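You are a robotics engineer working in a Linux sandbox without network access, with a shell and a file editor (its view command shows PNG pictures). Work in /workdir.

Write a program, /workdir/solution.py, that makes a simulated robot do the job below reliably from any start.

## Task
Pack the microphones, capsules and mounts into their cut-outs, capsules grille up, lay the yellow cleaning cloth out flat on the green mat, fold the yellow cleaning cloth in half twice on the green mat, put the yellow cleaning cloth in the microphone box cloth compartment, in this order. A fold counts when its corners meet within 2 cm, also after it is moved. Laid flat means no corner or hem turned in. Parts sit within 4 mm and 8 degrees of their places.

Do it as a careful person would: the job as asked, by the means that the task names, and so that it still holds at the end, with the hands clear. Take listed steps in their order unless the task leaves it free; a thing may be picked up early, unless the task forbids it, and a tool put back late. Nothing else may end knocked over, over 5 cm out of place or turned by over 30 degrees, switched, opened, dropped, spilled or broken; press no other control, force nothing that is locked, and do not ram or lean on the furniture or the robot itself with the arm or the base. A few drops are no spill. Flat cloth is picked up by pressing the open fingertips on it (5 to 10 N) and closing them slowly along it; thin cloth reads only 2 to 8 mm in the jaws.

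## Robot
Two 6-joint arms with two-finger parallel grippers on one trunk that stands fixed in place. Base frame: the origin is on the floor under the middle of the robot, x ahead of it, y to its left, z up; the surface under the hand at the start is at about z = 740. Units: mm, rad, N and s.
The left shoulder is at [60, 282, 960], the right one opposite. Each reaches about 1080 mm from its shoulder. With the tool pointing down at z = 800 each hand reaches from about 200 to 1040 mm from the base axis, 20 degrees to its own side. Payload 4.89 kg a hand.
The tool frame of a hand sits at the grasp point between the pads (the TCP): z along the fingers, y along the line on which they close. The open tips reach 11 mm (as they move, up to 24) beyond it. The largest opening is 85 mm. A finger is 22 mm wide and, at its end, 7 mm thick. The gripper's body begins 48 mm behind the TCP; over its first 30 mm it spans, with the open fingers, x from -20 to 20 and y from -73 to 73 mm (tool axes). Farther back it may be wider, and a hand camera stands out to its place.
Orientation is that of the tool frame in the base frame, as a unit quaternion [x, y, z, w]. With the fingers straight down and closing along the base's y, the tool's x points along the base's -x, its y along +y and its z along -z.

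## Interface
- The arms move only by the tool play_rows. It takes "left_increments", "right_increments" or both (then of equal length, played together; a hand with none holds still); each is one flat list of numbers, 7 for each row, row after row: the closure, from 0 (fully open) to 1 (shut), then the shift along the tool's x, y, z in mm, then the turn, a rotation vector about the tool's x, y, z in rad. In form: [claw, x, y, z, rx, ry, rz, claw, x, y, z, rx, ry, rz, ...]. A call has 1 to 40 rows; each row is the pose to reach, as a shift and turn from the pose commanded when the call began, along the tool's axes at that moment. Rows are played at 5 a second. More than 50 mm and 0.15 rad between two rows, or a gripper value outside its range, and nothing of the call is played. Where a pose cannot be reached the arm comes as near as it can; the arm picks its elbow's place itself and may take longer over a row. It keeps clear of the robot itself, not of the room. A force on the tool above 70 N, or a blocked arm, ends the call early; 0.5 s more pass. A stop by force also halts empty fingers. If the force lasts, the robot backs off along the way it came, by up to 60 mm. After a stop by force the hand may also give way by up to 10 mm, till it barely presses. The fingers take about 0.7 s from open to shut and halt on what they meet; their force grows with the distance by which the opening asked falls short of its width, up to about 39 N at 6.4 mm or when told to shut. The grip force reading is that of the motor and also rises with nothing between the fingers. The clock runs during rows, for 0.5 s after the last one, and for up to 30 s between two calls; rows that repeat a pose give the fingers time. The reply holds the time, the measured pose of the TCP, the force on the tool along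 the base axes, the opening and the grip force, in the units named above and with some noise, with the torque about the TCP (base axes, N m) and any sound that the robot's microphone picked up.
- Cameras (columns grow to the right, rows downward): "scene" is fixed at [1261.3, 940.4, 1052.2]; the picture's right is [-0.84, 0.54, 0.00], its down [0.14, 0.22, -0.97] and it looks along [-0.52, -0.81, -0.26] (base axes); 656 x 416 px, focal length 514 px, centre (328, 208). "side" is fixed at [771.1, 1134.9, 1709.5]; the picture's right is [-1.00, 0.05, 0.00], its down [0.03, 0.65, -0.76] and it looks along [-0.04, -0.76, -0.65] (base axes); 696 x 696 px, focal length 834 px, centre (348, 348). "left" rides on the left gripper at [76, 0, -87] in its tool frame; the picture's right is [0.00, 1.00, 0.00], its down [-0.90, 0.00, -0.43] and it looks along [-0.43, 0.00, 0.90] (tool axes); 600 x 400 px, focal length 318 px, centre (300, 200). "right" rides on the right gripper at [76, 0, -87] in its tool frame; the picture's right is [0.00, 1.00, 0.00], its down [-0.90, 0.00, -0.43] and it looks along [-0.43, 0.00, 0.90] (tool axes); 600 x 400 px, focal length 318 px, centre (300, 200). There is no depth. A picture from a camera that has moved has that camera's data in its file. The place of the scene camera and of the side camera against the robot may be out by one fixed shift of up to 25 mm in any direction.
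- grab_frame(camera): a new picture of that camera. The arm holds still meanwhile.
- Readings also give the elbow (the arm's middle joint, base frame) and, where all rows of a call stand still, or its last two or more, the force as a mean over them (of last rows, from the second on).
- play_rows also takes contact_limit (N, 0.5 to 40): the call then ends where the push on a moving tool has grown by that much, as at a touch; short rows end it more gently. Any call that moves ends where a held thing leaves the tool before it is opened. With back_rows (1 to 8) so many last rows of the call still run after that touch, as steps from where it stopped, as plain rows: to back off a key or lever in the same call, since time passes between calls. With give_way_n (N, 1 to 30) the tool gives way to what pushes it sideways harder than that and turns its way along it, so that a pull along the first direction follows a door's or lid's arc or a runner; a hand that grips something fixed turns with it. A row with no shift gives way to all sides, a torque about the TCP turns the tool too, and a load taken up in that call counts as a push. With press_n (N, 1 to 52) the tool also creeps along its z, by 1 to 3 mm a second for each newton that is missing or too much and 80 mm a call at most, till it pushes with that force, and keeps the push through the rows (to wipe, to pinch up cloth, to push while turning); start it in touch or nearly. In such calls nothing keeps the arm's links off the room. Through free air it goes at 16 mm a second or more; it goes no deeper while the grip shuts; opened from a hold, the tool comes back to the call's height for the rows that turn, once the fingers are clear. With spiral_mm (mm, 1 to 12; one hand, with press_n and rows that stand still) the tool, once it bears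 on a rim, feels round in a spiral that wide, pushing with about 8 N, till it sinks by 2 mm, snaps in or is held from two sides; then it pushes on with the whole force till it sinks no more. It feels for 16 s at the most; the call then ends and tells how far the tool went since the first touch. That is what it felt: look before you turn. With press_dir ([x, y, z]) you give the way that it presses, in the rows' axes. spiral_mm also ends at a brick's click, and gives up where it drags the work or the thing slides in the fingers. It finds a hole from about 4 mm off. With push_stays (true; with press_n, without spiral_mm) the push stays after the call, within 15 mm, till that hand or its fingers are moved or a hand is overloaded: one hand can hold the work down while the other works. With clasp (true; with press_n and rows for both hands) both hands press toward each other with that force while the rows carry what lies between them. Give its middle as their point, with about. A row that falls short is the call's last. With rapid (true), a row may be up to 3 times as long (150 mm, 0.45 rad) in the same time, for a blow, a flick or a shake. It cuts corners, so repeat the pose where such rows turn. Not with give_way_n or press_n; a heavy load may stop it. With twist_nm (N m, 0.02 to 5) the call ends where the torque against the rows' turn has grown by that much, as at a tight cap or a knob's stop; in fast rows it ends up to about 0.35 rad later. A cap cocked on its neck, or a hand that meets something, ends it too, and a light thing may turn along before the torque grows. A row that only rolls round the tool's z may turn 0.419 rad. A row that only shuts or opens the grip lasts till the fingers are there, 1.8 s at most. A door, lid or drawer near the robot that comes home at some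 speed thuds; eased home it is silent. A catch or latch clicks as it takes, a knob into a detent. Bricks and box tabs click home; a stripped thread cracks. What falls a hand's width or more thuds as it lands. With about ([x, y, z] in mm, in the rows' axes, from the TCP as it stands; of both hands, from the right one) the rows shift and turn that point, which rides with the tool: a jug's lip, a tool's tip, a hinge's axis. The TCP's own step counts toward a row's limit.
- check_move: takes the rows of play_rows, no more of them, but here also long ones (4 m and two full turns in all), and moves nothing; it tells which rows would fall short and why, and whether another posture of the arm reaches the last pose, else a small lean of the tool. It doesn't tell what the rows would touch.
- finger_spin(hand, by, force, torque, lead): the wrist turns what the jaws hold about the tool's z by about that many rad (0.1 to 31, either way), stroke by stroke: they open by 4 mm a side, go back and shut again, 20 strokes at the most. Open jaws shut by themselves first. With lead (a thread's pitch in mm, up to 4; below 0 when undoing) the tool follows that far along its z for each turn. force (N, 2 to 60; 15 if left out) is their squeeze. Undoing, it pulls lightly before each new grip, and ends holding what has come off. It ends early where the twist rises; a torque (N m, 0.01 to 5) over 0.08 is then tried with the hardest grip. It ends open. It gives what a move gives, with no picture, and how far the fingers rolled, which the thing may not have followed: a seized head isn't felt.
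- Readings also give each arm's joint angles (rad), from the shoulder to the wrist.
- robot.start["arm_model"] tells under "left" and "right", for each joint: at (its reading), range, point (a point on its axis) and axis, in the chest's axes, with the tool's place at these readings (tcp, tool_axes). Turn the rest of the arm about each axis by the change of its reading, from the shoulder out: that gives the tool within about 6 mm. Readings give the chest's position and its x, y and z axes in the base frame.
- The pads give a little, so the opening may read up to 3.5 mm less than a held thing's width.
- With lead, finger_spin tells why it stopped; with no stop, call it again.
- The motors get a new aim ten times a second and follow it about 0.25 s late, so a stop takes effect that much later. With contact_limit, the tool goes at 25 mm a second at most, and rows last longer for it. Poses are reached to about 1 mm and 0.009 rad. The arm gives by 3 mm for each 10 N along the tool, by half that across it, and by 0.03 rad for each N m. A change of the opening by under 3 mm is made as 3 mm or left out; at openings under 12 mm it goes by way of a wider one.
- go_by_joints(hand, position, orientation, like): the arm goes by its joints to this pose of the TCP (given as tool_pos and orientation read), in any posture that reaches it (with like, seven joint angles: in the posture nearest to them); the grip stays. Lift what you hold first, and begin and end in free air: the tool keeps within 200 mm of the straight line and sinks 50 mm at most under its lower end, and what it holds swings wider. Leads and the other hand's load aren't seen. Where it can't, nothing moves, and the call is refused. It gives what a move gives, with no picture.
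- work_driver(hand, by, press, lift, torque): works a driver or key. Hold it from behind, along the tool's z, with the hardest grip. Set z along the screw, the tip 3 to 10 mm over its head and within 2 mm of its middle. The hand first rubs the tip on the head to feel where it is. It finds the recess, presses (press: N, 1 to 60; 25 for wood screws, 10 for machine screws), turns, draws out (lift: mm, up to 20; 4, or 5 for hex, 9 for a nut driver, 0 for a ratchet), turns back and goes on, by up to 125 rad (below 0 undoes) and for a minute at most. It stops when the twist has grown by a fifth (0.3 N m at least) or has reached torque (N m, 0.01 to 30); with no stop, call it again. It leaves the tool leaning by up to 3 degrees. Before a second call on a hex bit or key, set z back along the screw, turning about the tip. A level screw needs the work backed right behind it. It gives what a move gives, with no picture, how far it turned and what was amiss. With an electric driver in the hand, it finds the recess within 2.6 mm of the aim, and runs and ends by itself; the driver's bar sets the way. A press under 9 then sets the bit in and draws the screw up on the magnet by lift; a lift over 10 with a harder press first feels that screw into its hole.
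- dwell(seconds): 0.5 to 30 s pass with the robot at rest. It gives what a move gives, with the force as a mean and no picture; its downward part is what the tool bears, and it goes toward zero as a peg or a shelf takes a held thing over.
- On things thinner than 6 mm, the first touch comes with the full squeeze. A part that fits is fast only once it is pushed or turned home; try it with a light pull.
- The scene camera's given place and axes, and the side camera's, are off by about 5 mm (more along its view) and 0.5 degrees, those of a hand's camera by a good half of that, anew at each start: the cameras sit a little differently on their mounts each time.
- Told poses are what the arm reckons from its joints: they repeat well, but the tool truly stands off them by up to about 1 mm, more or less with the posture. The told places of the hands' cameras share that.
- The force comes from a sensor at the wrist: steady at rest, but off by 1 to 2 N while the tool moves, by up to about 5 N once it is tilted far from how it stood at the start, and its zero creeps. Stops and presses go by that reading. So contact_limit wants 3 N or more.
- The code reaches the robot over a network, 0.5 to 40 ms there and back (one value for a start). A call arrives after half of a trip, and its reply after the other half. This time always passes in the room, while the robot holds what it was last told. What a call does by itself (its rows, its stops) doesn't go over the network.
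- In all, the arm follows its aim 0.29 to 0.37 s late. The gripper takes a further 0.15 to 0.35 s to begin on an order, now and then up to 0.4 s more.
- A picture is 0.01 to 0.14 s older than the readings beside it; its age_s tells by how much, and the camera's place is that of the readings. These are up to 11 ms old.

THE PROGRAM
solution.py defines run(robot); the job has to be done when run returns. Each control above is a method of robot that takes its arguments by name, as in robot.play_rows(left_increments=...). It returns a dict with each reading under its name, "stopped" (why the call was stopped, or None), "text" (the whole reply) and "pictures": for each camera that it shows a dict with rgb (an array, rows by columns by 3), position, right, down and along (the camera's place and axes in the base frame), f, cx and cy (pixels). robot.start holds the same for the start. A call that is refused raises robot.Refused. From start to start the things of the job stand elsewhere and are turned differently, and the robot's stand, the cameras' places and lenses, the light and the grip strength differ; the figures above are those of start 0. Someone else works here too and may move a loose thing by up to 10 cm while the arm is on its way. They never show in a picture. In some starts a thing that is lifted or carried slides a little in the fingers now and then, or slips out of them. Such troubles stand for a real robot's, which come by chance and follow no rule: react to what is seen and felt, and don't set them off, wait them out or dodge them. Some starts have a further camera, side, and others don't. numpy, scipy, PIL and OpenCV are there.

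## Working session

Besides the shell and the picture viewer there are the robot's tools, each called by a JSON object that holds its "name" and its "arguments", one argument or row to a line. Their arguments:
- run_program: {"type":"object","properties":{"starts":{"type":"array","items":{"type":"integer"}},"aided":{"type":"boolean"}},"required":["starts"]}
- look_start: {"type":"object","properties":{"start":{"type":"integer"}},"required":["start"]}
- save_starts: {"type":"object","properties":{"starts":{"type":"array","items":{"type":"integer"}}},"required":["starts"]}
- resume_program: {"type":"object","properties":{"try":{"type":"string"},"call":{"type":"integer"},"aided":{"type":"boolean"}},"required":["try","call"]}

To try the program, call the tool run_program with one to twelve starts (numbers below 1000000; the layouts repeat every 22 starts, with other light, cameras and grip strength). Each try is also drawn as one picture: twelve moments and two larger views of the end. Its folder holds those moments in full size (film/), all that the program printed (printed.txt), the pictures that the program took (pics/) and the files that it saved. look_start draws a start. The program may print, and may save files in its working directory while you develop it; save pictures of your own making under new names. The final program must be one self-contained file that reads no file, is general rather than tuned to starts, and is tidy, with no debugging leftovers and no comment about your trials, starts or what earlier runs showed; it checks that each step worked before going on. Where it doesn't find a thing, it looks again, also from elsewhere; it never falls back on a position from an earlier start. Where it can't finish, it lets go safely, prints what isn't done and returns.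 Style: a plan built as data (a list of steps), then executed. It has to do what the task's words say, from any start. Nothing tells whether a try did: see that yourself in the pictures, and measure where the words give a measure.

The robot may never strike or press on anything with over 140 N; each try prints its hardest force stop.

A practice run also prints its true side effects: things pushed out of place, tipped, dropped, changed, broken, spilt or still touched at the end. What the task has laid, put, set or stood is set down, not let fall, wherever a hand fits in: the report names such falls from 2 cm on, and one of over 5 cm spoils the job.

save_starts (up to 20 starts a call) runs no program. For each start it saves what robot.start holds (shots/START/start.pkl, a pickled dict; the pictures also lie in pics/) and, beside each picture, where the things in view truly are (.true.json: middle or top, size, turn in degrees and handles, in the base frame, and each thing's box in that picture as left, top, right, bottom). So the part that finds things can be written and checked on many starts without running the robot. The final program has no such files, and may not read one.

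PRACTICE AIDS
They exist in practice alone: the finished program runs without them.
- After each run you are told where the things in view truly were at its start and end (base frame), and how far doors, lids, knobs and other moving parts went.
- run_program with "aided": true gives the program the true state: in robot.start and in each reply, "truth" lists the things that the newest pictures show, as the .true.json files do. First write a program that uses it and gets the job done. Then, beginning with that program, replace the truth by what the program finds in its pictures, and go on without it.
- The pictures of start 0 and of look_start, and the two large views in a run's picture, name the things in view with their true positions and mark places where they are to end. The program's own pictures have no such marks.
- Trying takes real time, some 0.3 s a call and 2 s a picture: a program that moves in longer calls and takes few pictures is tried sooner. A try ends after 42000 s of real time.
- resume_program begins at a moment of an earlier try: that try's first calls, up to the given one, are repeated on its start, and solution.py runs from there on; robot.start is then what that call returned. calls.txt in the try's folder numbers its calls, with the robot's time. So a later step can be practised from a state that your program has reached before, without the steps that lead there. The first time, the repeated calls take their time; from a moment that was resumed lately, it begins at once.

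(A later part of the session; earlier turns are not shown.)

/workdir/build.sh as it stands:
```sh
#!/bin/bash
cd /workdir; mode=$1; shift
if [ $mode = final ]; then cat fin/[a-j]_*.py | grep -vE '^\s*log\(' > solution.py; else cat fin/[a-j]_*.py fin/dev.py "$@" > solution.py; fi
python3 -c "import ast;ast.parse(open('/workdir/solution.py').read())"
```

```bash
cd /workdir; cat fin/i_fold.py
```

```text
# ---------------------------------------------------------------- folding and stowing

RIDGE, TWO_LAYERS, FOUR_LAYERS = 1.2, 1.2, 2.15       # the least openings of fingers that hold these
HALF = 148.5                      # the width of the halved cloth, with its rounded crease
CREASE = -189.0                   # the mat's y at which the first crease is to lie
SCOOP = -0.85                     # the hands' tilt at the table's edge

# A point of the fingertips' course. The hand's body is tipped by `tilt` toward `line`, the direction of the closing line.
Station = namedtuple("Station", "point line tilt opening", defaults=[0.0])


def length_of(corners):
    near_right, far_right, far_left, near_left = corners
    return np.linalg.norm(far_right + far_left - near_right - near_left) / 2


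def on_toe(toe, axes, opening):
    """The pose of a tilted hand in which the pad of its lower finger ends at this point."""
    return toe + axes[:, 1] * np.sign(axes[2, 1]) * opening / 2 + axes[:, 2] * shortening(opening), axes, opening


class Folder(ClothHands):
    """Folds the cloth and stows it.

    A pinch from above takes the top layer alone. So it serves for the first fold only;
    after that the cloth is slid a little over the table's edge and taken there by its faces.
    """

    corners = None            # of the folded cloth as it was last seen, near right first

    def look(self, oblong):
        square = quadrangle(self.scene.see_cloth(*((360.0, 3.0, np.pi / 2) if oblong else (300.0, 5.0))), self.scene.mat)
        self.corners = np.array([corner.point for corner in square])
        return square

    def check_fold(self, length):
        """Looks whether the folded cloth has this length, and its width and full corners."""
        square = self.look(length > HALF)
        excess = np.array([corner.lengths[0] for corner in square]) - [length, HALF, length, HALF]
        log("MEASURED", excess, [round(corner.gap, 1) for corner in square])
        if excess.max() > 9 or excess.min() < -12 or max(corner.gap for corner in square) > 12:
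            raise Halt("the cloth's sides and corners do not meet as they should")

    def fold_once(self):
        """Pinches up the middle line, so that both halves hang down together, and draws them down on their side."""
        scene, way = self.scene, self.mat_axis(-1)
        corners = [corner.point for corner in quadrangle(scene.last_outline, scene.mat)]
        right, left = (corners[0] + corners[1]) / 2, (corners[2] + corners[3]) / 2
        middle = scene.on_mat(max(self.front() + 140, -20), CREASE + 15, 2 * LAYER + 0.7)
        along, length = unit(left - right), length_of(corners) / 2 - 20
        line = angle_of(along) + np.pi / 2
        twist, inward = wrap(angle_of(way) - line), {"left": -along, "right": along}
        spots = {"left": left - along * 17, "right": right + along * 17}

        def courses(tips):
            ends = {hand: middle + turn(UP * twist) @ at(tip - (left + right) / 2 - 1.5 * inward[hand], 0) for hand, tip in tips.items()}
            return {hand: descent(end, way, length, self.run_up(ends, way, length)) for hand, end in ends.items()}

        grips = self.plan({hand: [Hold(spot, line, 40.0)] for hand, spot in spots.items()}, twist, courses(spots))
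        if grips is None:
            raise Halt("the hands can't reach the line of the fold")
        ways = courses({hand: grip.tip for hand, grip in grips.items()})
        tops = {hand: course[0] + UP * 15 for hand, course in ways.items()}
        if not (self.pinch(grips, 1, 0.0, RIDGE) and self.hoist(grips, tops, tops["left"][2] - TABLE, 28.0) and self.carry(grips, ways, 25.0)):
            raise Halt("the hands lost the cloth")
        self.sweep(grips, {hand: course[-1] for hand, course in ways.items()}, 36.0)
        scene.cloth = middle - 60 * way
        self.check_fold(2 * HALF)

    def poses_along(self, courses):
        """For each hand the poses at its stations, all with one lean, which is as small as its reach allows; or None."""
        options = {hand: [] for hand in courses}
        for (hand, course), side, lean in itertools.product(courses.items(), (1, -1), np.arange(-0.6, 0.71, 0.05)):
            arm = self.arms[hand]
            poses = [(point, tilted(tool_down(line + side * np.pi / 2, side * lean), heading(line), tilt), opening)
                     for point, line, tilt, opening in course]
            rolls = np.array([arm.posture(*pose[:2])[1] for pose in poses])
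            if all(arm.reaches(*pose[:2], 3.0) for pose in poses) and abs(np.diff(rolls)).max() < 2.0:
                if room_at_box(self.scene.box, np.concatenate([arm.body(*pose) for pose in poses])) > 0:
                    options[hand].append((lean ** 2 + 0.01 * abs(rolls).max(), poses))
        for choice in sorted(itertools.product(*options.values()), key=lambda choice: sum(cost for cost, _ in choice)):
            poses = {hand: option[1] for hand, option in zip(options, choice)}
            if self.rig.gap(poses) > 4:
                log("POSES", [round(cost ** 0.5, 2) for cost, _ in choice])
                return poses
        return None

    def slide_to_edge(self, length, overhang):
        """Presses the open fingertips on the cloth of this length and slides it till it juts so far over the table's edge."""
        scene, rig = self.scene, self.rig
        goal = scene.on_mat(scene.edge - overhang + length, CREASE + HALF / 2)
        for attempt in range(5):
            near_right, far_right, far_left, near_left = self.corners
            if abs(np.linalg.norm(far_left - far_right) - HALF) > 14 or not -overhang < length_of(self.corners) - length < 10:
                break
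            far, axis = (far_right + far_left) / 2, unit(far_right + far_left - near_right - near_left)
            twist = wrap(scene.mat[2] - angle_of(axis))
            log("SLIDE", (within(scene.mat, far) - within(scene.mat, goal))[:2], round(np.degrees(twist), 1))
            if (abs(within(scene.mat, far) - within(scene.mat, goal))[:2] < [4 + attempt, 6 + attempt]).all() and abs(twist) < 0.05:
                return
            offsets = {hand: corner - far - axis * (length - overhang - 42) + np.cross(UP, axis) * inset
                       for hand, corner, inset in (("left", far_left, -20), ("right", far_right, 20))}
            shifts = {hand: goal + turn(UP * twist) @ offset - far - offset for hand, offset in offsets.items()}
            poses = self.poses_along({hand: [Station(far + offset + share * shifts[hand] + UP * rise, scene.mat[2], 0.0, 40.0)
                                             for share, rise in ((0, 80), (0, 12), (1, 12))] for hand, offset in offsets.items()})
            if poses is None:
                raise Halt("the hands can't reach the folded cloth")
            must(rig.move(**{hand: [self.raised(hand), over] + [self.low(hand, spot + UP * rise, axes, 40.0) for rise in (10, 0, -2)]
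                             for hand, (over, (spot, axes, _), _) in poses.items()}))
            shares = [0] * 4 + list(np.linspace(0, 1, 3 + int(max(map(np.linalg.norm, shifts.values())) / 14))) + [1, 1]
            rig.play({hand: [(arm.tip + share * shifts[hand], arm.axes, 40.0) for share in shares] for hand, arm in self.arms.items()}, press_n=5)
            rig.move(step=15, **{hand: [(arm.tip + UP * 10,), (arm.tip + UP * 70,)] for hand, arm in self.arms.items()})
            scene.cloth = goal - self.mat_axis() * length / 2
            self.look(length > 1.5 * HALF)
        raise Halt("the cloth does not slide to the table's edge as it is")

    def raised(self, hand):
        tip = self.arms[hand].tip
        return (at(tip, max(tip[2], TABLE + 100)),)

    def scoop(self, y):
        """The stations at which a hand comes down before the table's edge, reaches under the jutting cloth and holds it."""
        scene = self.scene
        return [Station(scene.on_mat(scene.edge + x, y, z), scene.mat[2], SCOOP, opening)
                for x, z, opening in ((-28, 85, 60.0), (-28, -6, 60.0), (13, -6, 60.0), (-6, 4, 0.0))]

    def take_at_edge(self, poses, least):
        """Raises the jutting cloth on the lower fingers and shuts the upper ones on it; lets go again unless both hold all its layers."""
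        rig, ahead = self.rig, self.mat_axis()

        def ways(*steps):
            return {hand: [on_toe(own[3][0] + ahead * (x - 11 * abs(own[3][1][:, 0] @ ahead)) + UP * z, own[3][1], opening)
                           for x, z, opening in steps] for hand, own in poses.items()}

        must(rig.move(**{hand: [self.raised(hand)] + way for hand, way in ways((-40, 60, 60.0), (-40, -32, 60.0)).items()}))
        if not (rig.move(step=12, hold=1, **ways((0, -32, 60.0))) or rig.move(step=8, **ways(*[(0, 0, opening) for opening in (40, 30, 20, 13, GATHERED)]))):
            self.shut(HANDS)
            log("EDGE", [(rig.read(hand, "opening"), rig.read(hand, "grip_force")) for hand in HANDS])
            if all(self.holds(hand, least) for hand in HANDS):
                return True
        rig.move(step=12, **ways((0, 0, 36.0), (-4, -25, 60.0), (-40, -32, 60.0), (-40, 60, 60.0)))
        return False

    def lay_down(self, poses, way, opening):
        """Brings the held end along the poses to where it is to lie, opens the upper fingers and draws the hands off it."""
        if not self.follow(poses, 23.0):
            raise Halt("the hands lost the cloth")
        ways = {}
        for hand, arm in self.arms.items():
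            tip = on_toe(arm.tip + UP, arm.axes, opening)[0]
            ways[hand] = [(tip, None, opening)] + [(tip + way * out + UP * rise,) for out, rise in ((20, 4), (30, 22), (30, 60))]
        self.rig.move(step=10, **ways)

    def fold_again(self):
        """Takes the halved cloth by its near end and brings that over to its far end."""
        scene, corners = self.scene, self.corners
        lengths = {"left": np.linalg.norm(corners[2] - corners[3]), "right": np.linalg.norm(corners[1] - corners[0])}
        for overhang in (25.0, 31.0, 28.0):
            self.slide_to_edge(length_of(corners), overhang)
            near_right, far_right, far_left, near_left = within(scene.mat, self.corners)
            sides = {"left": (near_left[1] - 12, far_left - [0, 12, 0]), "right": (near_right[1] + 12, far_right + [0, 12, 0])}
            poses = next(filter(None, (self.poses_along({hand: self.flip(*side, lengths[hand], tilt) for hand, side in sides.items()})
                                       for tilt in (0.5, 0.42, 0.35, 0.2))), None)
            if poses is None:
                raise Halt("the hands can't reach under the cloth")
            if self.take_at_edge(poses, TWO_LAYERS):
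                self.lay_down({hand: own[4:-2] + [self.low(hand, at(own[-2][0], TABLE + 5.5), own[-2][1])] for hand, own in poses.items()},
                              self.mat_axis(), 16.0)
                scene.cloth = self.corners[1:3].mean(0) - self.mat_axis() * HALF / 2
                return self.check_fold(HALF)
            self.look(True)
        raise Halt("the hands do not get both layers")

    def flip(self, y, far, length, tilt):
        """The stations that bring the near end of a side of this length, taken at this y, to its far end; the last is for letting go."""
        scene, start = self.scene, self.scene.edge - 5.5
        end = 2 * far[0] - length - start - 3
        hinge, radius = (start + end) / 2 + 6, (end - start) / 2 - 8
        arc = [(hinge - radius * np.cos(angle), radius * np.sin(angle), angle / np.pi, leaning)
               for angle, leaning in ((0.39, -0.6), (1.03, -0.3), (1.57, 0.0), (2.1, tilt / 2), (2.65, tilt))]
        return self.scoop(y) + [Station(scene.on_mat(x, y + share * (far[1] - y), z), scene.mat[2], leaning)
                                for x, z, share, leaning in arc + [(end, 14, 1.0, tilt), (end + 24, 36, 1.0, tilt)]]

    def stow(self):
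        """Takes the folded cloth by its second crease, lets it hang and draws it into the compartment."""
        scene, length = self.scene, length_of(self.corners)
        for overhang in (32.0, 37.0, 28.0):
            self.slide_to_edge(length, overhang)
            scene.inspect()
            ways = [heading(scene.box[2] + quarter * np.pi / 2) for quarter in range(4)]
            costs = [abs(wrap(angle_of(way) - scene.mat[2] - np.pi - 0.7)) + more for way, more in zip(ways, (0.0, 0.9, 0.0, 0.6))]
            plans = ((ways[index], self.poses_along(self.into_box(ways[index], tilt)))
                     for tilts in ((0.52, 0.42), (0.3, 0.62)) for index in np.argsort(costs) for tilt in tilts)
            way, poses = next((plan for plan in plans if plan[1]), (None, None))
            if poses is None:
                raise Halt("the hands can't bring the cloth to the box")
            log("STOW", round(np.degrees(wrap(angle_of(way) - scene.mat[2] - np.pi))), round(np.degrees(angle_of(way) - scene.box[2])) % 360, round(poses["left"][-1][1][2, 1], 2))
            if self.take_at_edge(poses, FOUR_LAYERS):
                scene.cloth = at(compartment_of(scene.box), TABLE)
                self.lay_down({hand: own[4:-1] for hand, own in poses.items()}, way, 36.0)
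                return self.check_stowed()
            self.look(False)
        raise Halt("the hands do not get all layers")

    def into_box(self, way, tilt):
        """For each hand the stations from the table's edge into the compartment, leading this way; the last is for letting go."""
        scene, ahead, corners = self.scene, self.scene.mat[2], within(self.scene.mat, self.corners)
        length, twist = corners[1:3, 0].mean() - scene.edge + 3, wrap(angle_of(way) - ahead - np.pi)
        y, half = (corners[3, 1] + corners[0, 1]) / 2, (corners[3, 1] - corners[0, 1]) / 2 - 12
        end = placed(scene.box, [0, COMPARTMENT + 6, FLOOR + 14]) + way * (length - HALF / 2 - 4)
        above, *down = descent(end, way, length, 85)
        swing = np.linspace(scene.on_mat(scene.edge + 100, y, length + 25), above + UP * 25, 5)
        middle = [Station(scene.on_mat(scene.edge + 20, y, 50), ahead, -0.6)]
        middle += [Station(point, ahead + share * twist, -tilt) for point, share in zip(swing, np.linspace(0, 1, 5))]
        middle += [Station(point, ahead + twist, -tilt) for point in down]
        middle += [Station(end + way * 14 + UP * 14, ahead + twist, -tilt, 36.0)]
        return {hand: self.scoop(y + side * half) + [station._replace(point=station.point + side * half * heading(station.line + np.pi / 2))
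                                                     for station in middle] for hand, side in zip(HANDS, (1, -1))}

    def check_stowed(self):
        """Looks whether the cloth lies within the compartment and is still as small as it was folded."""
        for attempt in range(3):
            picture = self.scene.inspect(attempt)
            compartment = compartment_of(self.scene.box)
            outline, whole = yellow_area(picture, compartment, height=FLOOR + 6)
            if outline is not None and whole:
                size = cv2.minAreaRect(np.float32(outline[:, :2]))[1]
                log("STOWED", np.array(size), round(clearance(outline, compartment, COMPARTMENT_HALF).max(), 1), round(area_of(outline) / HALF ** 2, 2))
                if clearance(outline, compartment, COMPARTMENT_HALF).max() < 4 and HALF - 25 < min(size) and max(size) < HALF + 13:
                    return
        raise Halt("the cloth does not lie folded in its compartment")
```

```bash
cd /workdir; ./build.sh dev wall.py; tail -3 solution.py
```

```text
    except KeyboardInterrupt: print('out of time')
    except Exception as e: log(traceback.format_exc()); print('EXC',repr(e)[:100])
WALL[0]=900
```

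{"name": "run_program", "arguments": {
  "aided": true,
  "starts": [2200,2201,2202,2204,2205,2207,2210,2212,2214,2218,2219,2220]
}}

```text
start 2200: the program ran to its end; ended at 936 s after 382 calls; force stops 0; side effects: none; picture: runs/039_start2200/film.png
truly, at the start (base frame, mm): microphone box middle [550.0, 82.0, 754.0], turned -49.0 degrees; pencil microphone middle [579.0, 140.0, 758.0], turned 45.0 degrees; microphone capsule middle [644.0, 61.0, 762.0], turned 131.0 degrees; swivel mount middle [520.0, 129.0, 764.0], turned 37.0 degrees; pencil microphone middle [625.0, 171.0, 758.0], turned 37.0 degrees; microphone capsule middle [689.0, 99.0, 762.0], turned 131.0 degrees; swivel mount middle [575.0, 65.0, 764.0], turned 44.0 degrees; yellow cleaning cloth middle [1033.0, 566.0, 756.0], its own corners [[1016.0, 436.0, 741.0], [1052.0, 540.0, 742.0], [1080.0, 675.0, 742.0], [948.0, 553.0, 742.0]], 31% lying open; green mat top [845.0, 279.0, 740.0], turned -135.0 degrees; microphone box cloth compartment top [598.0, 123.0, 748.0], turned -49.0 degrees; blue jack lead middle [543.0, -260.0, 743.0]; red jack lead middle [592.0, -211.0, 743.0]; blue jack plug middle [612.0, -354.0, 747.0], turned -135.0 degrees; blue jack plug middle [637.0, -329.0, 747.0], turned -135.0 degrees; red jack plug middle [661.0, -305.0, 747.0], turned -135.0 degrees; red jack plug middle [687.0, -279.0, 747.0], turned -135.0 degrees
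truly, at the end (base frame, mm): microphone box middle [548.0, 79.0, 754.0], turned -50.0 degrees; pencil microphone middle [421.0, 30.0, 758.0], turned -140.0 degrees; microphone capsule middle [479.0, -38.0, 762.0], turned 102.0 degrees; swivel mount middle [549.0, -38.0, 764.0], turned -50.0 degrees; pencil microphone middle [459.0, 62.0, 758.0], turned 40.0 degrees; microphone capsule middle [517.0, -6.0, 762.0], turned 130.0 degrees; swivel mount middle [504.0, -75.0, 764.0], turned -50.0 degrees; yellow cleaning cloth middle [607.0, 120.0, 752.0], its own corners [[704.0, 113.0, 754.0], [702.0, 121.0, 753.0], [705.0, 103.0, 750.0], [703.0, 111.0, 750.0]], 26% lying open; green mat top [845.0, 279.0, 740.0], turned -135.0 degrees; microphone box cloth compartment top [596.0, 119.0, 748.0], turned -50.0 degrees; blue jack lead middle [543.0, -260.0, 743.0]; blue jack plug middle [612.0, -354.0, 747.0], turned -135.0 degrees; blue jack plug middle [637.0, -329.0, 747.0], turned -135.0 degrees; red jack lead middle [592.0, -211.0, 743.0]; red jack plug middle [661.0, -305.0, 747.0], turned -135.0 degrees; red jack plug middle [687.0, -279.0, 747.0], turned -135.0 degrees
All steps are done.

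start 2201: the program ran to its end; ended at 667 s after 334 calls; force stops 0; side effects: mic cloth on the floor; picture: runs/039_start2201/film.png
truly, at the start (base frame, mm): microphone box middle [725.0, 58.0, 754.0], turned -124.0 degrees; pencil microphone middle [788.0, 46.0, 758.0], turned -30.0 degrees; microphone capsule middle [730.0, -39.0, 762.0], turned 56.0 degrees; swivel mount middle [762.0, 100.0, 764.0], turned -38.0 degrees; pencil microphone middle [830.0, 9.0, 758.0], turned -37.0 degrees; microphone capsule middle [778.0, -71.0, 762.0], turned 56.0 degrees; swivel mount middle [715.0, 29.0, 764.0], turned -31.0 degrees; yellow cleaning cloth middle [1033.0, 603.0, 757.0], its own corners [[1017.0, 489.0, 741.0], [1040.0, 585.0, 740.0], [1072.0, 719.0, 743.0], [953.0, 560.0, 742.0]], 29% lying open; green mat top [845.0, 350.0, 740.0], turned -135.0 degrees; microphone box cloth compartment top [777.0, 23.0, 748.0], turned -124.0 degrees; blue jack plug middle [612.0, -284.0, 747.0], turned -135.0 degrees; blue jack plug middle [637.0, -258.0, 747.0], turned -135.0 degrees; red jack plug middle [661.0, -234.0, 747.0], turned -135.0 degrees; blue jack lead middle [543.0, -189.0, 743.0]; red jack plug middle [687.0, -209.0, 747.0], turned -135.0 degrees; red jack lead middle [592.0, -140.0, 743.0]
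truly, at the end (base frame, mm): microphone box middle [722.0, 57.0, 754.0], turned -124.0 degrees; pencil microphone middle [641.0, 166.0, 758.0], turned -34.0 degrees; microphone capsule middle [590.0, 91.0, 762.0], turned 57.0 degrees; swivel mount middle [611.0, 23.0, 764.0], turned -124.0 degrees; pencil microphone middle [682.0, 138.0, 758.0], turned -34.0 degrees; microphone capsule middle [631.0, 63.0, 762.0], turned 54.0 degrees; swivel mount middle [562.0, 57.0, 764.0], turned -124.0 degrees; yellow cleaning cloth middle [699.0, 609.0, 18.0], its own corners [[861.0, 645.0, 7.0], [667.0, 591.0, 7.0], [713.0, 528.0, 12.0], [716.0, 566.0, 7.0]], 23% lying open; green mat top [845.0, 350.0, 740.0], turned -135.0 degrees; microphone box cloth compartment top [774.0, 21.0, 748.0], turned -124.0 degrees; blue jack plug middle [612.0, -284.0, 747.0], turned -135.0 degrees; blue jack lead middle [543.0, -189.0, 743.0]; blue jack plug middle [637.0, -258.0, 747.0], turned -135.0 degrees; red jack plug middle [661.0, -234.0, 747.0], turned -135.0 degrees; red jack lead middle [592.0, -140.0, 743.0]
lay the cloth out flat: the cloth is out of reach
lay the cloth out flat: the cloth is out of reach
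lay the cloth out flat: the cloth is out of reach
lay the cloth out flat: the cloth is out of reach
lay the cloth out flat: the cloth is out of reach
lay the cloth out flat: the cloth is out of reach
lay the cloth out flat: the cloth is out of reach
lay the cloth out flat: the cloth is out of reach
lay the cloth out flat: the cloth is out of reach
lay the cloth out flat: the cloth is out of reach
lay the cloth out flat: the cloth is out of reach
lay the cloth out flat: the cloth is out of reach
lay the cloth out flat: the cloth is out of reach
lay the cloth out flat: the cloth is out of reach
Not done: lay the cloth out flat; fold the cloth in half; fold it in half again; put it in its compartment

start 2202: the program ran to its end; ended at 902 s after 342 calls; force stops 0; side effects: none; picture: runs/039_start2202/film.png
truly, at the start (base frame, mm): microphone box middle [745.0, 128.0, 754.0], turned -112.0 degrees; pencil microphone middle [810.0, 128.0, 758.0], turned -18.0 degrees; microphone capsule middle [769.0, 34.0, 762.0], turned 68.0 degrees; swivel mount middle [773.0, 176.0, 764.0], turned -26.0 degrees; pencil microphone middle [858.0, 101.0, 758.0], turned -25.0 degrees; microphone capsule middle [823.0, 12.0, 762.0], turned 68.0 degrees; swivel mount middle [741.0, 97.0, 764.0], turned -19.0 degrees; yellow cleaning cloth middle [1011.0, 600.0, 756.0], its own corners [[995.0, 486.0, 741.0], [1006.0, 575.0, 741.0], [1025.0, 709.0, 745.0], [958.0, 554.0, 741.0]], 27% lying open; green mat top [845.0, 350.0, 740.0], turned -135.0 degrees; microphone box cloth compartment top [803.0, 104.0, 748.0], turned -112.0 degrees; blue jack lead middle [543.0, -189.0, 743.0]; red jack lead middle [592.0, -140.0, 743.0]; blue jack plug middle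 [637.0, -258.0, 747.0], turned -135.0 degrees; blue jack plug middle [612.0, -284.0, 747.0], turned -135.0 degrees; red jack plug middle [661.0, -234.0, 747.0], turned -135.0 degrees; red jack plug middle [687.0, -209.0, 747.0], turned -135.0 degrees
truly, at the end (base frame, mm): microphone box middle [625.0, 53.0, 754.0], turned -132.0 degrees; pencil microphone middle [560.0, 173.0, 758.0], turned -43.0 degrees; microphone capsule middle [499.0, 105.0, 762.0], turned 44.0 degrees; swivel mount middle [509.0, 34.0, 764.0], turned -132.0 degrees; pencil microphone middle [596.0, 138.0, 759.0], turned 138.0 degrees; microphone capsule middle [535.0, 71.0, 762.0], turned 45.0 degrees; swivel mount middle [465.0, 74.0, 764.0], turned -133.0 degrees; yellow cleaning cloth middle [767.0, 239.0, 748.0], its own corners [[909.0, 179.0, 741.0], [807.0, 89.0, 741.0], [786.0, 235.0, 743.0], [774.0, 329.0, 741.0]], 43% lying open; green mat top [845.0, 350.0, 740.0], turned -135.0 degrees; microphone box cloth compartment top [672.0, 11.0, 748.0], turned -132.0 degrees
fold it in half again: the cloth does not slide to the table's edge as it is
fold it in half again: the cloth does not slide to the table's edge as it is
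out of time

start 2204: the program ran to its end; ended at 1151 s after 732 calls; force stops 0; side effects: none; picture: runs/039_start2204/film.png
truly, at the start (base frame, mm): microphone box middle [677.0, 77.0, 754.0], turned -143.0 degrees; pencil microphone middle [733.0, 44.0, 758.0], turned -49.0 degrees; microphone capsule middle [649.0, -16.0, 762.0], turned 37.0 degrees; swivel mount middle [725.0, 104.0, 764.0], turned -57.0 degrees; pencil microphone middle [760.0, -4.0, 758.0], turned -56.0 degrees; microphone capsule middle [684.0, -62.0, 762.0], turned 37.0 degrees; swivel mount middle [657.0, 53.0, 764.0], turned -50.0 degrees; yellow cleaning cloth middle [1053.0, 503.0, 759.0], its own corners [[1036.0, 389.0, 741.0], [1058.0, 485.0, 741.0], [1103.0, 602.0, 743.0], [964.0, 476.0, 742.0]], 29% lying open; green mat top [845.0, 279.0, 740.0], turned -135.0 degrees; microphone box cloth compartment top [714.0, 27.0, 748.0], turned -143.0 degrees; blue jack lead middle [543.0, -260.0, 743.0]; red jack lead middle [592.0, -210.0, 743.0]; blue jack plug middle [637.0, -329.0, 747.0], turned -135.0 degrees; red jack plug middle [661.0, -305.0, 747.0], turned -135.0 degrees; blue jack plug middle [612.0, -354.0, 747.0], turned -135.0 degrees; red jack plug middle [687.0, -279.0, 747.0], turned -135.0 degrees
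truly, at the end (base frame, mm): microphone box middle [677.0, 77.0, 754.0], turned -143.0 degrees; pencil microphone middle [635.0, 207.0, 759.0], turned -53.0 degrees; microphone capsule middle [649.0, -16.0, 762.0], turned 37.0 degrees; swivel mount middle [725.0, 104.0, 764.0], turned -57.0 degrees; pencil microphone middle [783.0, -32.0, 758.0], turned -55.0 degrees; microphone capsule middle [684.0, -62.0, 762.0], turned 37.0 degrees; swivel mount middle [657.0, 53.0, 764.0], turned -50.0 degrees; yellow cleaning cloth middle [1053.0, 503.0, 759.0], its own corners [[1036.0, 389.0, 741.0], [1058.0, 485.0, 741.0], [1103.0, 602.0, 743.0], [964.0, 476.0, 742.0]], 29% lying open; green mat top [845.0, 279.0, 740.0], turned -135.0 degrees; microphone box cloth compartment top [714.0, 27.0, 748.0], turned -143.0 degrees; blue jack lead middle [543.0, -260.0, 743.0]; blue jack plug middle [612.0, -354.0, 747.0], turned -135.0 degrees; blue jack plug middle [637.0, -329.0, 747.0], turned -135.0 degrees; red jack lead middle [592.0, -210.0, 743.0]; red jack plug middle [661.0, -305.0, 747.0], turned -135.0 degrees; red jack plug middle [687.0, -279.0, 747.0], turned -135.0 degrees
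pack microphone 2: the microphone did not go into its cut-out
pack microphone 2: the microphone did not go into its cut-out
pack microphone 2: the microphone did not go into its cut-out
pack microphone 2: the microphone did not go into its cut-out
pack microphone 2: the microphone did not go into its cut-out
pack microphone 2: the microphone did not go into its cut-out
pack microphone 2: the microphone did not go into its cut-out
pack microphone 2: the microphone did not go into its cut-out
pack microphone 2: the microphone did not go into its cut-out
pack microphone 2: the microphone did not go into its cut-out
pack microphone 2: the microphone did not go into its cut-out
pack microphone 2: the microphone did not go into its cut-out
pack microphone 2: the microphone did not go into its cut-out
pack microphone 2: the microphone did not go into its cut-out
Not done: pack microphone 2; pack capsule 1; pack capsule 2; pack mount 1; pack mount 2; check the packed parts; find the mat; slide the box off the mat; find the table's edge; lay the cloth out flat; fold the cloth in half; fold it in half again; put it in its compartment

start 2205: the program ran to its end; ended at 1476 s after 945 calls; force stops 0; side effects: none; picture: runs/039_start2205/film.png
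truly, at the start (base frame, mm): microphone box middle [740.0, 8.0, 754.0], turned 158.0 degrees; pencil microphone middle [741.0, -57.0, 758.0], turned -108.0 degrees; microphone capsule middle [646.0, -17.0, 762.0], turned -22.0 degrees; swivel mount middle [788.0, -20.0, 764.0], turned -116.0 degrees; pencil microphone middle [714.0, -106.0, 758.0], turned -115.0 degrees; microphone capsule middle [624.0, -70.0, 762.0], turned -22.0 degrees; swivel mount middle [710.0, 12.0, 764.0], turned -109.0 degrees; yellow cleaning cloth middle [1037.0, 557.0, 760.0], its own corners [[1020.0, 449.0, 741.0], [1027.0, 542.0, 741.0], [1038.0, 685.0, 742.0], [1020.0, 474.0, 766.0]], 24% lying open; green mat top [845.0, 279.0, 740.0], turned -135.0 degrees; microphone box cloth compartment top [717.0, -51.0, 748.0], turned 158.0 degrees; blue jack lead middle [543.0, -260.0, 743.0]; red jack lead middle [592.0, -211.0, 743.0]; blue jack plug middle [612.0, -354.0, 747.0], turned -135.0 degrees; blue jack plug middle [637.0, -329.0, 747.0], turned -135.0 degrees; red jack plug middle [661.0, -305.0, 747.0], turned -135.0 degrees; red jack plug middle [687.0, -279.0, 747.0], turned -135.0 degrees
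truly, at the end (base frame, mm): microphone box middle [741.0, 8.0, 754.0], turned 158.0 degrees; pencil microphone middle [779.0, 11.0, 759.0], turned -112.0 degrees; microphone capsule middle [646.0, -17.0, 762.0], turned -22.0 degrees; swivel mount middle [789.0, -21.0, 764.0], turned -116.0 degrees; pencil microphone middle [714.0, -106.0, 759.0], turned -115.0 degrees; microphone capsule middle [625.0, -70.0, 762.0], turned -22.0 degrees; swivel mount middle [707.0, 6.0, 764.0], turned -116.0 degrees; yellow cleaning cloth middle [1037.0, 557.0, 760.0], its own corners [[1020.0, 449.0, 741.0], [1027.0, 542.0, 741.0], [1038.0, 685.0, 742.0], [1020.0, 474.0, 766.0]], 24% lying open; green mat top [845.0, 279.0, 740.0], turned -135.0 degrees; microphone box cloth compartment top [717.0, -51.0, 748.0], turned 158.0 degrees; blue jack lead middle [543.0, -260.0, 743.0]; blue jack plug middle [612.0, -354.0, 747.0], turned -135.0 degrees; blue jack plug middle [637.0, -329.0, 747.0], turned -135.0 degrees; red jack lead middle [592.0, -211.0, 743.0]; red jack plug middle [661.0, -305.0, 747.0], turned -135.0 degrees; red jack plug middle [687.0, -279.0, 747.0], turned -135.0 degrees
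pack microphone 1: the microphone did not go into its cut-out
pack microphone 1: the microphone did not go into its cut-out
pack microphone 1: the microphone did not go into its cut-out
pack microphone 1: the microphone did not go into its cut-out
pack microphone 1: the microphone did not go into its cut-out
pack microphone 1: the microphone did not go into its cut-out
pack microphone 1: the microphone did not go into its cut-out
pack microphone 1: the microphone did not go into its cut-out
pack microphone 1: the microphone did not go into its cut-out
pack microphone 1: the microphone did not go into its cut-out
pack microphone 1: the microphone did not go into its cut-out
pack microphone 1: the microphone did not go into its cut-out
pack microphone 1: the microphone did not go into its cut-out
pack microphone 1: the microphone did not go into its cut-out
Not done: pack microphone 1; pack microphone 2; pack capsule 1; pack capsule 2; pack mount 1; pack mount 2; check the packed parts; find the mat; slide the box off the mat; find the table's edge; lay the cloth out flat; fold the cloth in half; fold it in half again; put it in its compartment

start 2207: the program ran to its end; ended at 662 s after 304 calls; force stops 0; side effects: none; picture: runs/039_start2207/film.png
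truly, at the start (base frame, mm): microphone box middle [682.0, 124.0, 754.0], turned 166.0 degrees; pencil microphone middle [692.0, 60.0, 758.0], turned -100.0 degrees; microphone capsule middle [593.0, 86.0, 762.0], turned -14.0 degrees; swivel mount middle [734.0, 103.0, 764.0], turned -108.0 degrees; pencil microphone middle [672.0, 8.0, 758.0], turned -107.0 degrees; microphone capsule middle [579.0, 30.0, 762.0], turned -14.0 degrees; swivel mount middle [651.0, 123.0, 764.0], turned -101.0 degrees; yellow cleaning cloth middle [989.0, 506.0, 758.0], its own corners [[968.0, 396.0, 741.0], [997.0, 490.0, 741.0], [990.0, 632.0, 741.0], [924.0, 453.0, 743.0]], 28% lying open; green mat top [845.0, 279.0, 740.0], turned -135.0 degrees; microphone box cloth compartment top [667.0, 63.0, 748.0], turned 166.0 degrees; red jack lead middle [592.0, -210.0, 743.0]; red jack plug middle [687.0, -279.0, 747.0], turned -135.0 degrees; red jack plug middle [661.0, -305.0, 747.0], turned -135.0 degrees; blue jack plug middle [637.0, -329.0, 747.0], turned -135.0 degrees; blue jack lead middle [543.0, -260.0, 743.0]; blue jack plug middle [612.0, -354.0, 747.0], turned -135.0 degrees
truly, at the end (base frame, mm): microphone box middle [680.0, 125.0, 754.0], turned 167.0 degrees; pencil microphone middle [754.0, 239.0, 759.0], turned 76.0 degrees; microphone capsule middle [664.0, 261.0, 762.0], turned 13.0 degrees; swivel mount middle [608.0, 217.0, 764.0], turned -14.0 degrees; pencil microphone middle [741.0, 191.0, 759.0], turned 76.0 degrees; microphone capsule middle [653.0, 212.0, 762.0], turned 17.0 degrees; swivel mount middle [621.0, 275.0, 764.0], turned -13.0 degrees; yellow cleaning cloth middle [668.0, 61.0, 751.0], its own corners [[750.0, 111.0, 753.0],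 [746.0, 115.0, 749.0], [755.0, 112.0, 749.0], [751.0, 113.0, 752.0]], 26% lying open; green mat top [845.0, 279.0, 740.0], turned -135.0 degrees; microphone box cloth compartment top [666.0, 64.0, 748.0], turned 167.0 degrees; blue jack lead middle [543.0, -260.0, 743.0]; blue jack plug middle [612.0, -354.0, 747.0], turned -135.0 degrees; blue jack plug middle [637.0, -329.0, 747.0], turned -135.0 degrees; red jack lead middle [592.0, -210.0, 743.0]; red jack plug middle [661.0, -305.0, 747.0], turned -135.0 degrees; red jack plug middle [687.0, -279.0, 747.0], turned -135.0 degrees
All steps are done.

start 2210: the program ran to its end; ended at 639 s after 358 calls; force stops 0; side effects: none; picture: runs/039_start2210/film.png
truly, at the start (base frame, mm): microphone box middle [796.0, 66.0, 754.0], turned 7.0 degrees; pencil microphone middle [763.0, 122.0, 758.0], turned 101.0 degrees; microphone capsule middle [866.0, 133.0, 762.0], turned -173.0 degrees; swivel mount middle [740.0, 67.0, 764.0], turned 93.0 degrees; pencil microphone middle [763.0, 177.0, 758.0], turned 94.0 degrees; microphone capsule middle [858.0, 190.0, 762.0], turned -173.0 degrees; swivel mount middle [824.0, 77.0, 764.0], turned 100.0 degrees; yellow cleaning cloth middle [1066.0, 599.0, 758.0], its own corners [[1055.0, 483.0, 741.0], [1073.0, 584.0, 741.0], [1068.0, 744.0, 741.0], [998.0, 539.0, 741.0]], 28% lying open; green mat top [880.0, 314.0, 740.0], turned -135.0 degrees; microphone box cloth compartment top [788.0, 128.0, 748.0], turned 7.0 degrees; blue jack lead middle [578.0, -225.0, 743.0]; red jack lead middle [628.0, -175.0, 743.0]; blue jack plug middle [647.0, -319.0, 747.0], turned -135.0 degrees; blue jack plug middle [672.0, -294.0, 747.0], turned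 -135.0 degrees; red jack plug middle [696.0, -270.0, 747.0], turned -135.0 degrees; red jack plug middle [722.0, -244.0, 747.0], turned -135.0 degrees
truly, at the end (base frame, mm): microphone box middle [796.0, 66.0, 754.0], turned 7.0 degrees; pencil microphone middle [767.0, -67.0, 758.0], turned 96.0 degrees; microphone capsule middle [858.0, -56.0, 762.0], turned -174.0 degrees; swivel mount middle [740.0, 67.0, 764.0], turned 93.0 degrees; pencil microphone middle [761.0, -19.0, 758.0], turned 97.0 degrees; microphone capsule middle [867.0, 65.0, 759.0], turned -26.0 degrees; swivel mount middle [814.0, 73.0, 764.0], turned 93.0 degrees; yellow cleaning cloth middle [1066.0, 599.0, 758.0], its own corners [[1055.0, 483.0, 741.0], [1073.0, 584.0, 741.0], [1068.0, 744.0, 741.0], [998.0, 539.0, 741.0]], 28% lying open; green mat top [880.0, 314.0, 740.0], turned -135.0 degrees; microphone box cloth compartment top [788.0, 128.0, 748.0], turned 7.0 degrees; blue jack lead middle [578.0, -225.0, 743.0]; blue jack plug middle [647.0, -319.0, 747.0], turned -135.0 degrees; blue jack plug middle [672.0, -294.0, 747.0], turned -135.0 degrees; red jack lead middle [628.0, -175.0, 743.0]; red jack plug middle [696.0, -270.0, 747.0], turned -135.0 degrees
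pack capsule 2: the capsule did not go into its cut-out
pack capsule 2: the capsule did not go into its cut-out
pack capsule 2: the capsule did not go into its cut-out
pack capsule 2: the capsule did not go into its cut-out
pack capsule 2: the capsule did not go into its cut-out
pack capsule 2: the capsule did not go into its cut-out
pack capsule 2: the capsule did not go into its cut-out
pack capsule 2: the capsule did not go into its cut-out
pack capsule 2: the capsule did not go into its cut-out
pack capsule 2: the capsule did not go into its cut-out
pack capsule 2: the capsule did not go into its cut-out
pack capsule 2: the capsule did not go into its cut-out
pack capsule 2: the capsule did not go into its cut-out
pack capsule 2: the capsule did not go into its cut-out
Not done: pack capsule 2; pack mount 1; pack mount 2; check the packed parts; find the mat; slide the box off the mat; find the table's edge; lay the cloth out flat; fold the cloth in half; fold it in half again; put it in its compartment

start 2212: the program ran to its end; ended at 902 s after 359 calls; force stops 0; side effects: none; picture: runs/039_start2212/film.png
truly, at the start (base frame, mm): microphone box middle [675.0, 139.0, 754.0], turned -80.0 degrees; pencil microphone middle [730.0, 174.0, 758.0], turned 14.0 degrees; microphone capsule middle [746.0, 72.0, 762.0], turned 100.0 degrees; swivel mount middle [674.0, 195.0, 764.0], turned 6.0 degrees; pencil microphone middle [786.0, 177.0, 758.0], turned 7.0 degrees; microphone capsule middle [803.0, 82.0, 762.0], turned 100.0 degrees; swivel mount middle [688.0, 111.0, 764.0], turned 13.0 degrees; yellow cleaning cloth middle [999.0, 614.0, 759.0], its own corners [[982.0, 501.0, 741.0], [989.0, 597.0, 741.0], [1018.0,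 730.0, 741.0], [958.0, 565.0, 755.0]], 23% lying open; green mat top [845.0, 350.0, 740.0], turned -135.0 degrees; microphone box cloth compartment top [737.0, 150.0, 748.0], turned -80.0 degrees; blue jack plug middle [637.0, -258.0, 747.0], turned -135.0 degrees; red jack plug middle [661.0, -234.0, 747.0], turned -135.0 degrees; blue jack plug middle [612.0, -284.0, 747.0], turned -135.0 degrees; red jack plug middle [687.0, -209.0, 747.0], turned -135.0 degrees; blue jack lead middle [543.0, -189.0, 743.0]; red jack lead middle [592.0, -140.0, 743.0]
truly, at the end (base frame, mm): microphone box middle [612.0, 75.0, 754.0], turned -135.0 degrees; pencil microphone middle [554.0, 197.0, 759.0], turned 135.0 degrees; microphone capsule middle [489.0, 133.0, 762.0], turned 38.0 degrees; swivel mount middle [495.0, 63.0, 764.0], turned -135.0 degrees; pencil microphone middle [588.0, 161.0, 758.0], turned -46.0 degrees; microphone capsule middle [524.0, 98.0, 762.0], turned 41.0 degrees; swivel mount middle [453.0, 105.0, 764.0], turned -135.0 degrees; yellow cleaning cloth middle [819.0, 343.0, 741.0], its own corners [[829.0, 134.0, 741.0], [1021.0, 351.0, 744.0], [809.0, 551.0, 741.0], [615.0, 330.0, 742.0]], 98% lying open; green mat top [845.0, 350.0, 740.0], turned -135.0 degrees; microphone box cloth compartment top [656.0, 30.0, 748.0], turned -135.0 degrees; blue jack plug middle [612.0, -284.0, 747.0], turned -135.0 degrees; blue jack lead middle [543.0, -189.0, 743.0]; blue jack plug middle [637.0, -258.0, 747.0], turned -135.0 degrees; red jack plug middle [661.0, -234.0, 747.0], turned -135.0 degrees; red jack lead middle [592.0, -140.0, 743.0]
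fold the cloth in half: the hands can't reach the line of the fold
fold the cloth in half: the hands can't reach the line of the fold
fold the cloth in half: the hands can't reach the line of the fold
fold the cloth in half: the hands can't reach the line of the fold
fold the cloth in half: the hands can't reach the line of the fold
fold the cloth in half: the hands can't reach the line of the fold
fold the cloth in half: the hands can't reach the line of the fold
out of time

start 2214: the program ran to its end; ended at 928 s after 356 calls; force stops 0; side effects: none; picture: runs/039_start2214/film.png
truly, at the start (base frame, mm): microphone box middle [689.0, 93.0, 754.0], turned 164.0 degrees; pencil microphone middle [697.0, 29.0, 758.0], turned -102.0 degrees; microphone capsule middle [599.0, 58.0, 762.0], turned -16.0 degrees; swivel mount middle [740.0, 71.0, 764.0], turned -110.0 degrees; pencil microphone middle [676.0, -22.0, 758.0], turned -109.0 degrees; microphone capsule middle [583.0, 2.0, 762.0], turned -16.0 degrees; swivel mount middle [658.0, 94.0, 764.0], turned -103.0 degrees; yellow cleaning cloth middle [1041.0, 549.0, 761.0], its own corners [[1015.0, 438.0, 741.0], [1035.0, 536.0, 741.0], [1055.0, 679.0, 742.0], [1008.0, 466.0, 779.0]], 20% lying open; green mat top [845.0, 279.0, 740.0], turned -135.0 degrees; microphone box cloth compartment top [672.0, 33.0, 748.0], turned 164.0 degrees; red jack lead middle [592.0, -210.0, 743.0]; blue jack lead middle [543.0, -260.0, 743.0]; red jack plug middle [661.0, -305.0, 747.0], turned -135.0 degrees; red jack plug middle [687.0, -279.0, 747.0], turned -135.0 degrees; blue jack plug middle [637.0, -329.0, 747.0], turned -135.0 degrees; blue jack plug middle [612.0, -354.0, 747.0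], turned -135.0 degrees
truly, at the end (base frame, mm): microphone box middle [510.0, -1.0, 754.0], turned 120.0 degrees; pencil microphone middle [644.0, 24.0, 758.0], turned -150.0 degrees; microphone capsule middle [598.0, 103.0, 762.0], turned -36.0 degrees; swivel mount middle [528.0, 114.0, 764.0], turned -60.0 degrees; pencil microphone middle [599.0, -2.0, 759.0], turned 30.0 degrees; microphone capsule middle [555.0, 77.0, 762.0], turned -33.0 degrees; swivel mount middle [580.0, 144.0, 764.0], turned -60.0 degrees; yellow cleaning cloth middle [811.0, 253.0, 741.0], its own corners [[804.0, 46.0, 741.0], [616.0, 261.0, 751.0], [822.0, 459.0, 743.0], [1013.0, 249.0, 743.0]], 98% lying open; green mat top [845.0, 279.0, 740.0], turned -135.0 degrees; microphone box cloth compartment top [455.0, -33.0, 748.0], turned 120.0 degrees; red t-shirt middle [1287.0, 505.0, 784.0], its own corners (two of the hem, then the upper outer ends) [[1359.0, 444.0, 744.0], [1266.0, 499.0, 742.0], [1435.0, 539.0, 752.0], [1294.0, 414.0, 741.0]], the middle of its top edge [1232.0, 606.0, 744.0], 12% lying open; red jack lead middle [592.0, -210.0, 743.0]; red jack plug middle [687.0, -279.0, 747.0], turned -135.0 degrees; red jack plug middle [661.0, -305.0, 747.0], turned -135.0 degrees; blue jack lead middle [543.0, -260.0, 743.0]; blue jack plug middle [637.0, -329.0, 747.0], turned -135.0 degrees
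fold it in half again: the cloth does not slide to the table's edge as it is
out of time

start 2218: the program ran to its end; ended at 850 s after 384 calls; force stops 0; side effects: mic cloth on the floor; picture: runs/039_start2218/film.png
truly, at the start (base frame, mm): microphone box middle [706.0, 7.0, 754.0], turned -137.0 degrees; pencil microphone middle [765.0, -20.0, 758.0], turned -43.0 degrees; microphone capsule middle [688.0, -88.0, 762.0], turned 43.0 degrees; swivel mount middle [752.0, 39.0, 764.0], turned -51.0 degrees; pencil microphone middle [797.0, -65.0, 758.0], turned -50.0 degrees; microphone capsule middle [727.0, -131.0, 762.0], turned 43.0 degrees; swivel mount middle [689.0, -19.0, 764.0], turned -44.0 degrees; yellow cleaning cloth middle [1020.0, 576.0, 759.0], its own corners [[992.0, 458.0, 741.0], [1022.0, 558.0, 741.0], [1013.0, 700.0, 741.0], [962.0, 521.0, 741.0]], 26% lying open; green mat top [845.0, 350.0, 740.0], turned -135.0 degrees; microphone box cloth compartment top [749.0, -39.0, 748.0], turned -137.0 degrees; blue jack plug middle [612.0, -284.0, 747.0], turned -135.0 degrees; blue jack plug middle [637.0, -258.0, 747.0], turned -135.0 degrees; red jack plug middle [661.0, -234.0, 747.0], turned -135.0 degrees; blue jack lead middle [543.0, -189.0, 743.0]; red jack plug middle [687.0, -209.0, 747.0], turned -135.0 degrees; red jack lead middle [592.0, -140.0, 743.0]
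truly, at the end (base frame, mm): microphone box middle [705.0, 8.0, 754.0], turned -137.0 degrees; pencil microphone middle [651.0, 131.0, 759.0], turned 133.0 degrees; microphone capsule middle [584.0, 71.0, 762.0], turned 43.0 degrees; swivel mount middle [589.0, 0.0, 764.0], turned -138.0 degrees; pencil microphone middle [684.0, 95.0, 759.0], turned 133.0 degrees; microphone capsule middle [617.0, 34.0, 762.0], turned 44.0 degrees; swivel mount middle [549.0, 44.0, 764.0], turned -137.0 degrees; yellow cleaning cloth middle [764.0, 581.0, 15.0], its own corners [[702.0, 656.0, 9.0], [815.0, 475.0, 15.0], [693.0, 509.0, 16.0], [638.0, 656.0, 16.0]], 40% lying open; green mat top [845.0, 350.0, 740.0], turned -135.0 degrees; microphone box cloth compartment top [748.0, -38.0, 748.0], turned -137.0 degrees; blue jack plug middle [612.0, -284.0, 747.0], turned -135.0 degrees; blue jack lead middle [543.0, -189.0, 743.0]; blue jack plug middle [637.0, -258.0, 747.0], turned -135.0 degrees; red jack plug middle [661.0, -234.0, 747.0], turned -135.0 degrees; red jack lead middle [592.0, -140.0, 743.0]
fold the cloth in half: the cloth's sides and corners do not meet as they should
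lay the cloth out flat: the cloth is out of reach
lay the cloth out flat: the cloth is out of reach
lay the cloth out flat: the cloth is out of reach
lay the cloth out flat: the cloth is out of reach
lay the cloth out flat: the cloth is out of reach
lay the cloth out flat: the cloth is out of reach
lay the cloth out flat: the cloth is out of reach
lay the cloth out flat: the cloth is out of reach
lay the cloth out flat: the cloth is out of reach
lay the cloth out flat: the cloth is out of reach
lay the cloth out flat: the cloth is out of reach
lay the cloth out flat: the cloth is out of reach
lay the cloth out flat: the cloth is out of reach
Not done: lay the cloth out flat; fold the cloth in half; fold it in half again; put it in its compartment

start 2219: the program ran to its end; ended at 882 s after 345 calls; force stops 0; side effects: none; picture: runs/039_start2219/film.png
truly, at the start (base frame, mm): microphone box middle [715.0, 102.0, 754.0], turned 112.0 degrees; pencil microphone middle [669.0, 57.0, 758.0], turned -154.0 degrees; microphone capsule middle [633.0, 153.0, 762.0], turned -68.0 degrees; swivel mount middle [728.0, 48.0, 764.0], turned -162.0 degrees; pencil microphone middle [615.0, 43.0, 758.0], turned -161.0 degrees; microphone capsule middle [579.0, 132.0, 762.0], turned -68.0 degrees; swivel mount middle [697.0, 127.0, 764.0], turned -155.0 degrees; yellow cleaning cloth middle [1006.0, 617.0, 759.0], its own corners [[992.0, 506.0, 741.0], [1009.0, 606.0, 740.0], [1013.0, 722.0, 742.0], [986.0, 538.0, 763.0]], 25% lying open; green mat top [845.0, 350.0, 740.0], turned -135.0 degrees; microphone box cloth compartment top [657.0, 79.0, 748.0], turned 112.0 degrees; red jack plug middle [661.0, -234.0, 747.0], turned -135.0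 degrees; red jack plug middle [687.0, -209.0, 747.0], turned -135.0 degrees; blue jack plug middle [637.0, -258.0, 747.0], turned -135.0 degrees; blue jack plug middle [612.0, -284.0, 747.0], turned -135.0 degrees; red jack lead middle [592.0, -140.0, 743.0]; blue jack lead middle [543.0, -189.0, 743.0]
truly, at the end (base frame, mm): microphone box middle [716.0, 101.0, 754.0], turned 112.0 degrees; pencil microphone middle [851.0, 105.0, 759.0], turned 21.0 degrees; microphone capsule middle [819.0, 190.0, 762.0], turned -68.0 degrees; swivel mount middle [751.0, 212.0, 764.0], turned -69.0 degrees; pencil microphone middle [805.0, 87.0, 758.0], turned 21.0 degrees; microphone capsule middle [772.0, 172.0, 762.0], turned -73.0 degrees; swivel mount middle [807.0, 234.0, 764.0], turned -68.0 degrees; yellow cleaning cloth middle [645.0, 86.0, 751.0], its own corners [[551.0, 127.0, 749.0], [555.0, 126.0, 761.0], [562.0, 129.0, 757.0], [559.0, 111.0, 758.0]], 26% lying open; green mat top [845.0, 350.0, 740.0], turned -135.0 degrees; microphone box cloth compartment top [658.0, 77.0, 748.0], turned 112.0 degrees; blue jack plug middle [612.0, -284.0, 747.0], turned -135.0 degrees; blue jack lead middle [543.0, -189.0, 743.0]; blue jack plug middle [637.0, -258.0, 747.0], turned -135.0 degrees; red jack plug middle [661.0, -234.0, 747.0], turned -135.0 degrees; red jack lead middle [592.0, -140.0, 743.0]
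All steps are done.

start 2220: the program ran to its end; ended at 1043 s after 410 calls; force stops 0; side effects: none; picture: runs/039_start2220/film.png
truly, at the start (base frame, mm): microphone box middle [693.0, -89.0, 754.0], turned 36.0 degrees; pencil microphone middle [637.0, -56.0, 758.0], turned 130.0 degrees; microphone capsule middle [721.0, 4.0, 762.0], turned -144.0 degrees; swivel mount middle [644.0, -116.0, 764.0], turned 122.0 degrees; pencil microphone middle [610.0, -7.0, 758.0], turned 123.0 degrees; microphone capsule middle [687.0, 50.0, 762.0], turned -144.0 degrees; swivel mount middle [712.0, -65.0, 764.0], turned 129.0 degrees; yellow cleaning cloth middle [1010.0, 423.0, 759.0], its own corners [[996.0, 308.0, 741.0], [1008.0, 403.0, 741.0], [1040.0, 543.0, 742.0], [948.0, 371.0, 741.0]], 25% lying open; green mat top [845.0, 208.0, 740.0], turned -135.0 degrees; microphone box cloth compartment top [655.0, -39.0, 748.0], turned 36.0 degrees; blue jack lead middle [543.0, -331.0, 743.0]; red jack lead middle [592.0, -281.0, 743.0]; blue jack plug middle [637.0, -400.0, 747.0], turned -135.0 degrees; red jack plug middle [661.0, -376.0, 747.0], turned -135.0 degrees; blue jack plug middle [612.0, -425.0, 747.0], turned -135.0 degrees; red jack plug middle [686.0, -350.0, 747.0], turned -135.0 degrees
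truly, at the end (base frame, mm): microphone box middle [652.0, -108.0, 754.0], turned 47.0 degrees; pencil microphone middle [715.0, -228.0, 758.0], turned 137.0 degrees; microphone capsule middle [776.0, -161.0, 762.0], turned -132.0 degrees; swivel mount middle [766.0, -92.0, 764.0], turned 47.0 degrees; pencil microphone middle [677.0, -195.0, 759.0], turned -43.0 degrees; microphone capsule middle [740.0, -127.0, 762.0], turned -131.0 degrees; swivel mount middle [810.0, -132.0, 764.0], turned 47.0 degrees; yellow cleaning cloth middle [713.0, 193.0, 742.0], its own corners [[644.0, 338.0, 736.0], [865.0, 146.0, 741.0], [870.0, 156.0, 746.0], [638.0, 334.0, 737.0]], 50% lying open; green mat top [845.0, 208.0, 740.0], turned -135.0 degrees; microphone box cloth compartment top [606.0, -65.0, 748.0], turned 47.0 degrees; blue jack lead middle [543.0, -331.0, 743.0]; blue jack plug middle [612.0, -425.0, 747.0], turned -135.0 degrees; red jack lead middle [592.0, -281.0, 743.0]; blue jack plug middle [637.0, -400.0, 747.0], turned -135.0 degrees; red jack plug middle [661.0, -376.0, 747.0], turned -135.0 degrees; red jack plug middle [686.0, -350.0, 747.0], turned -135.0 degrees
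fold it in half again: the cloth does not slide to the table's edge as it is
out of time
```

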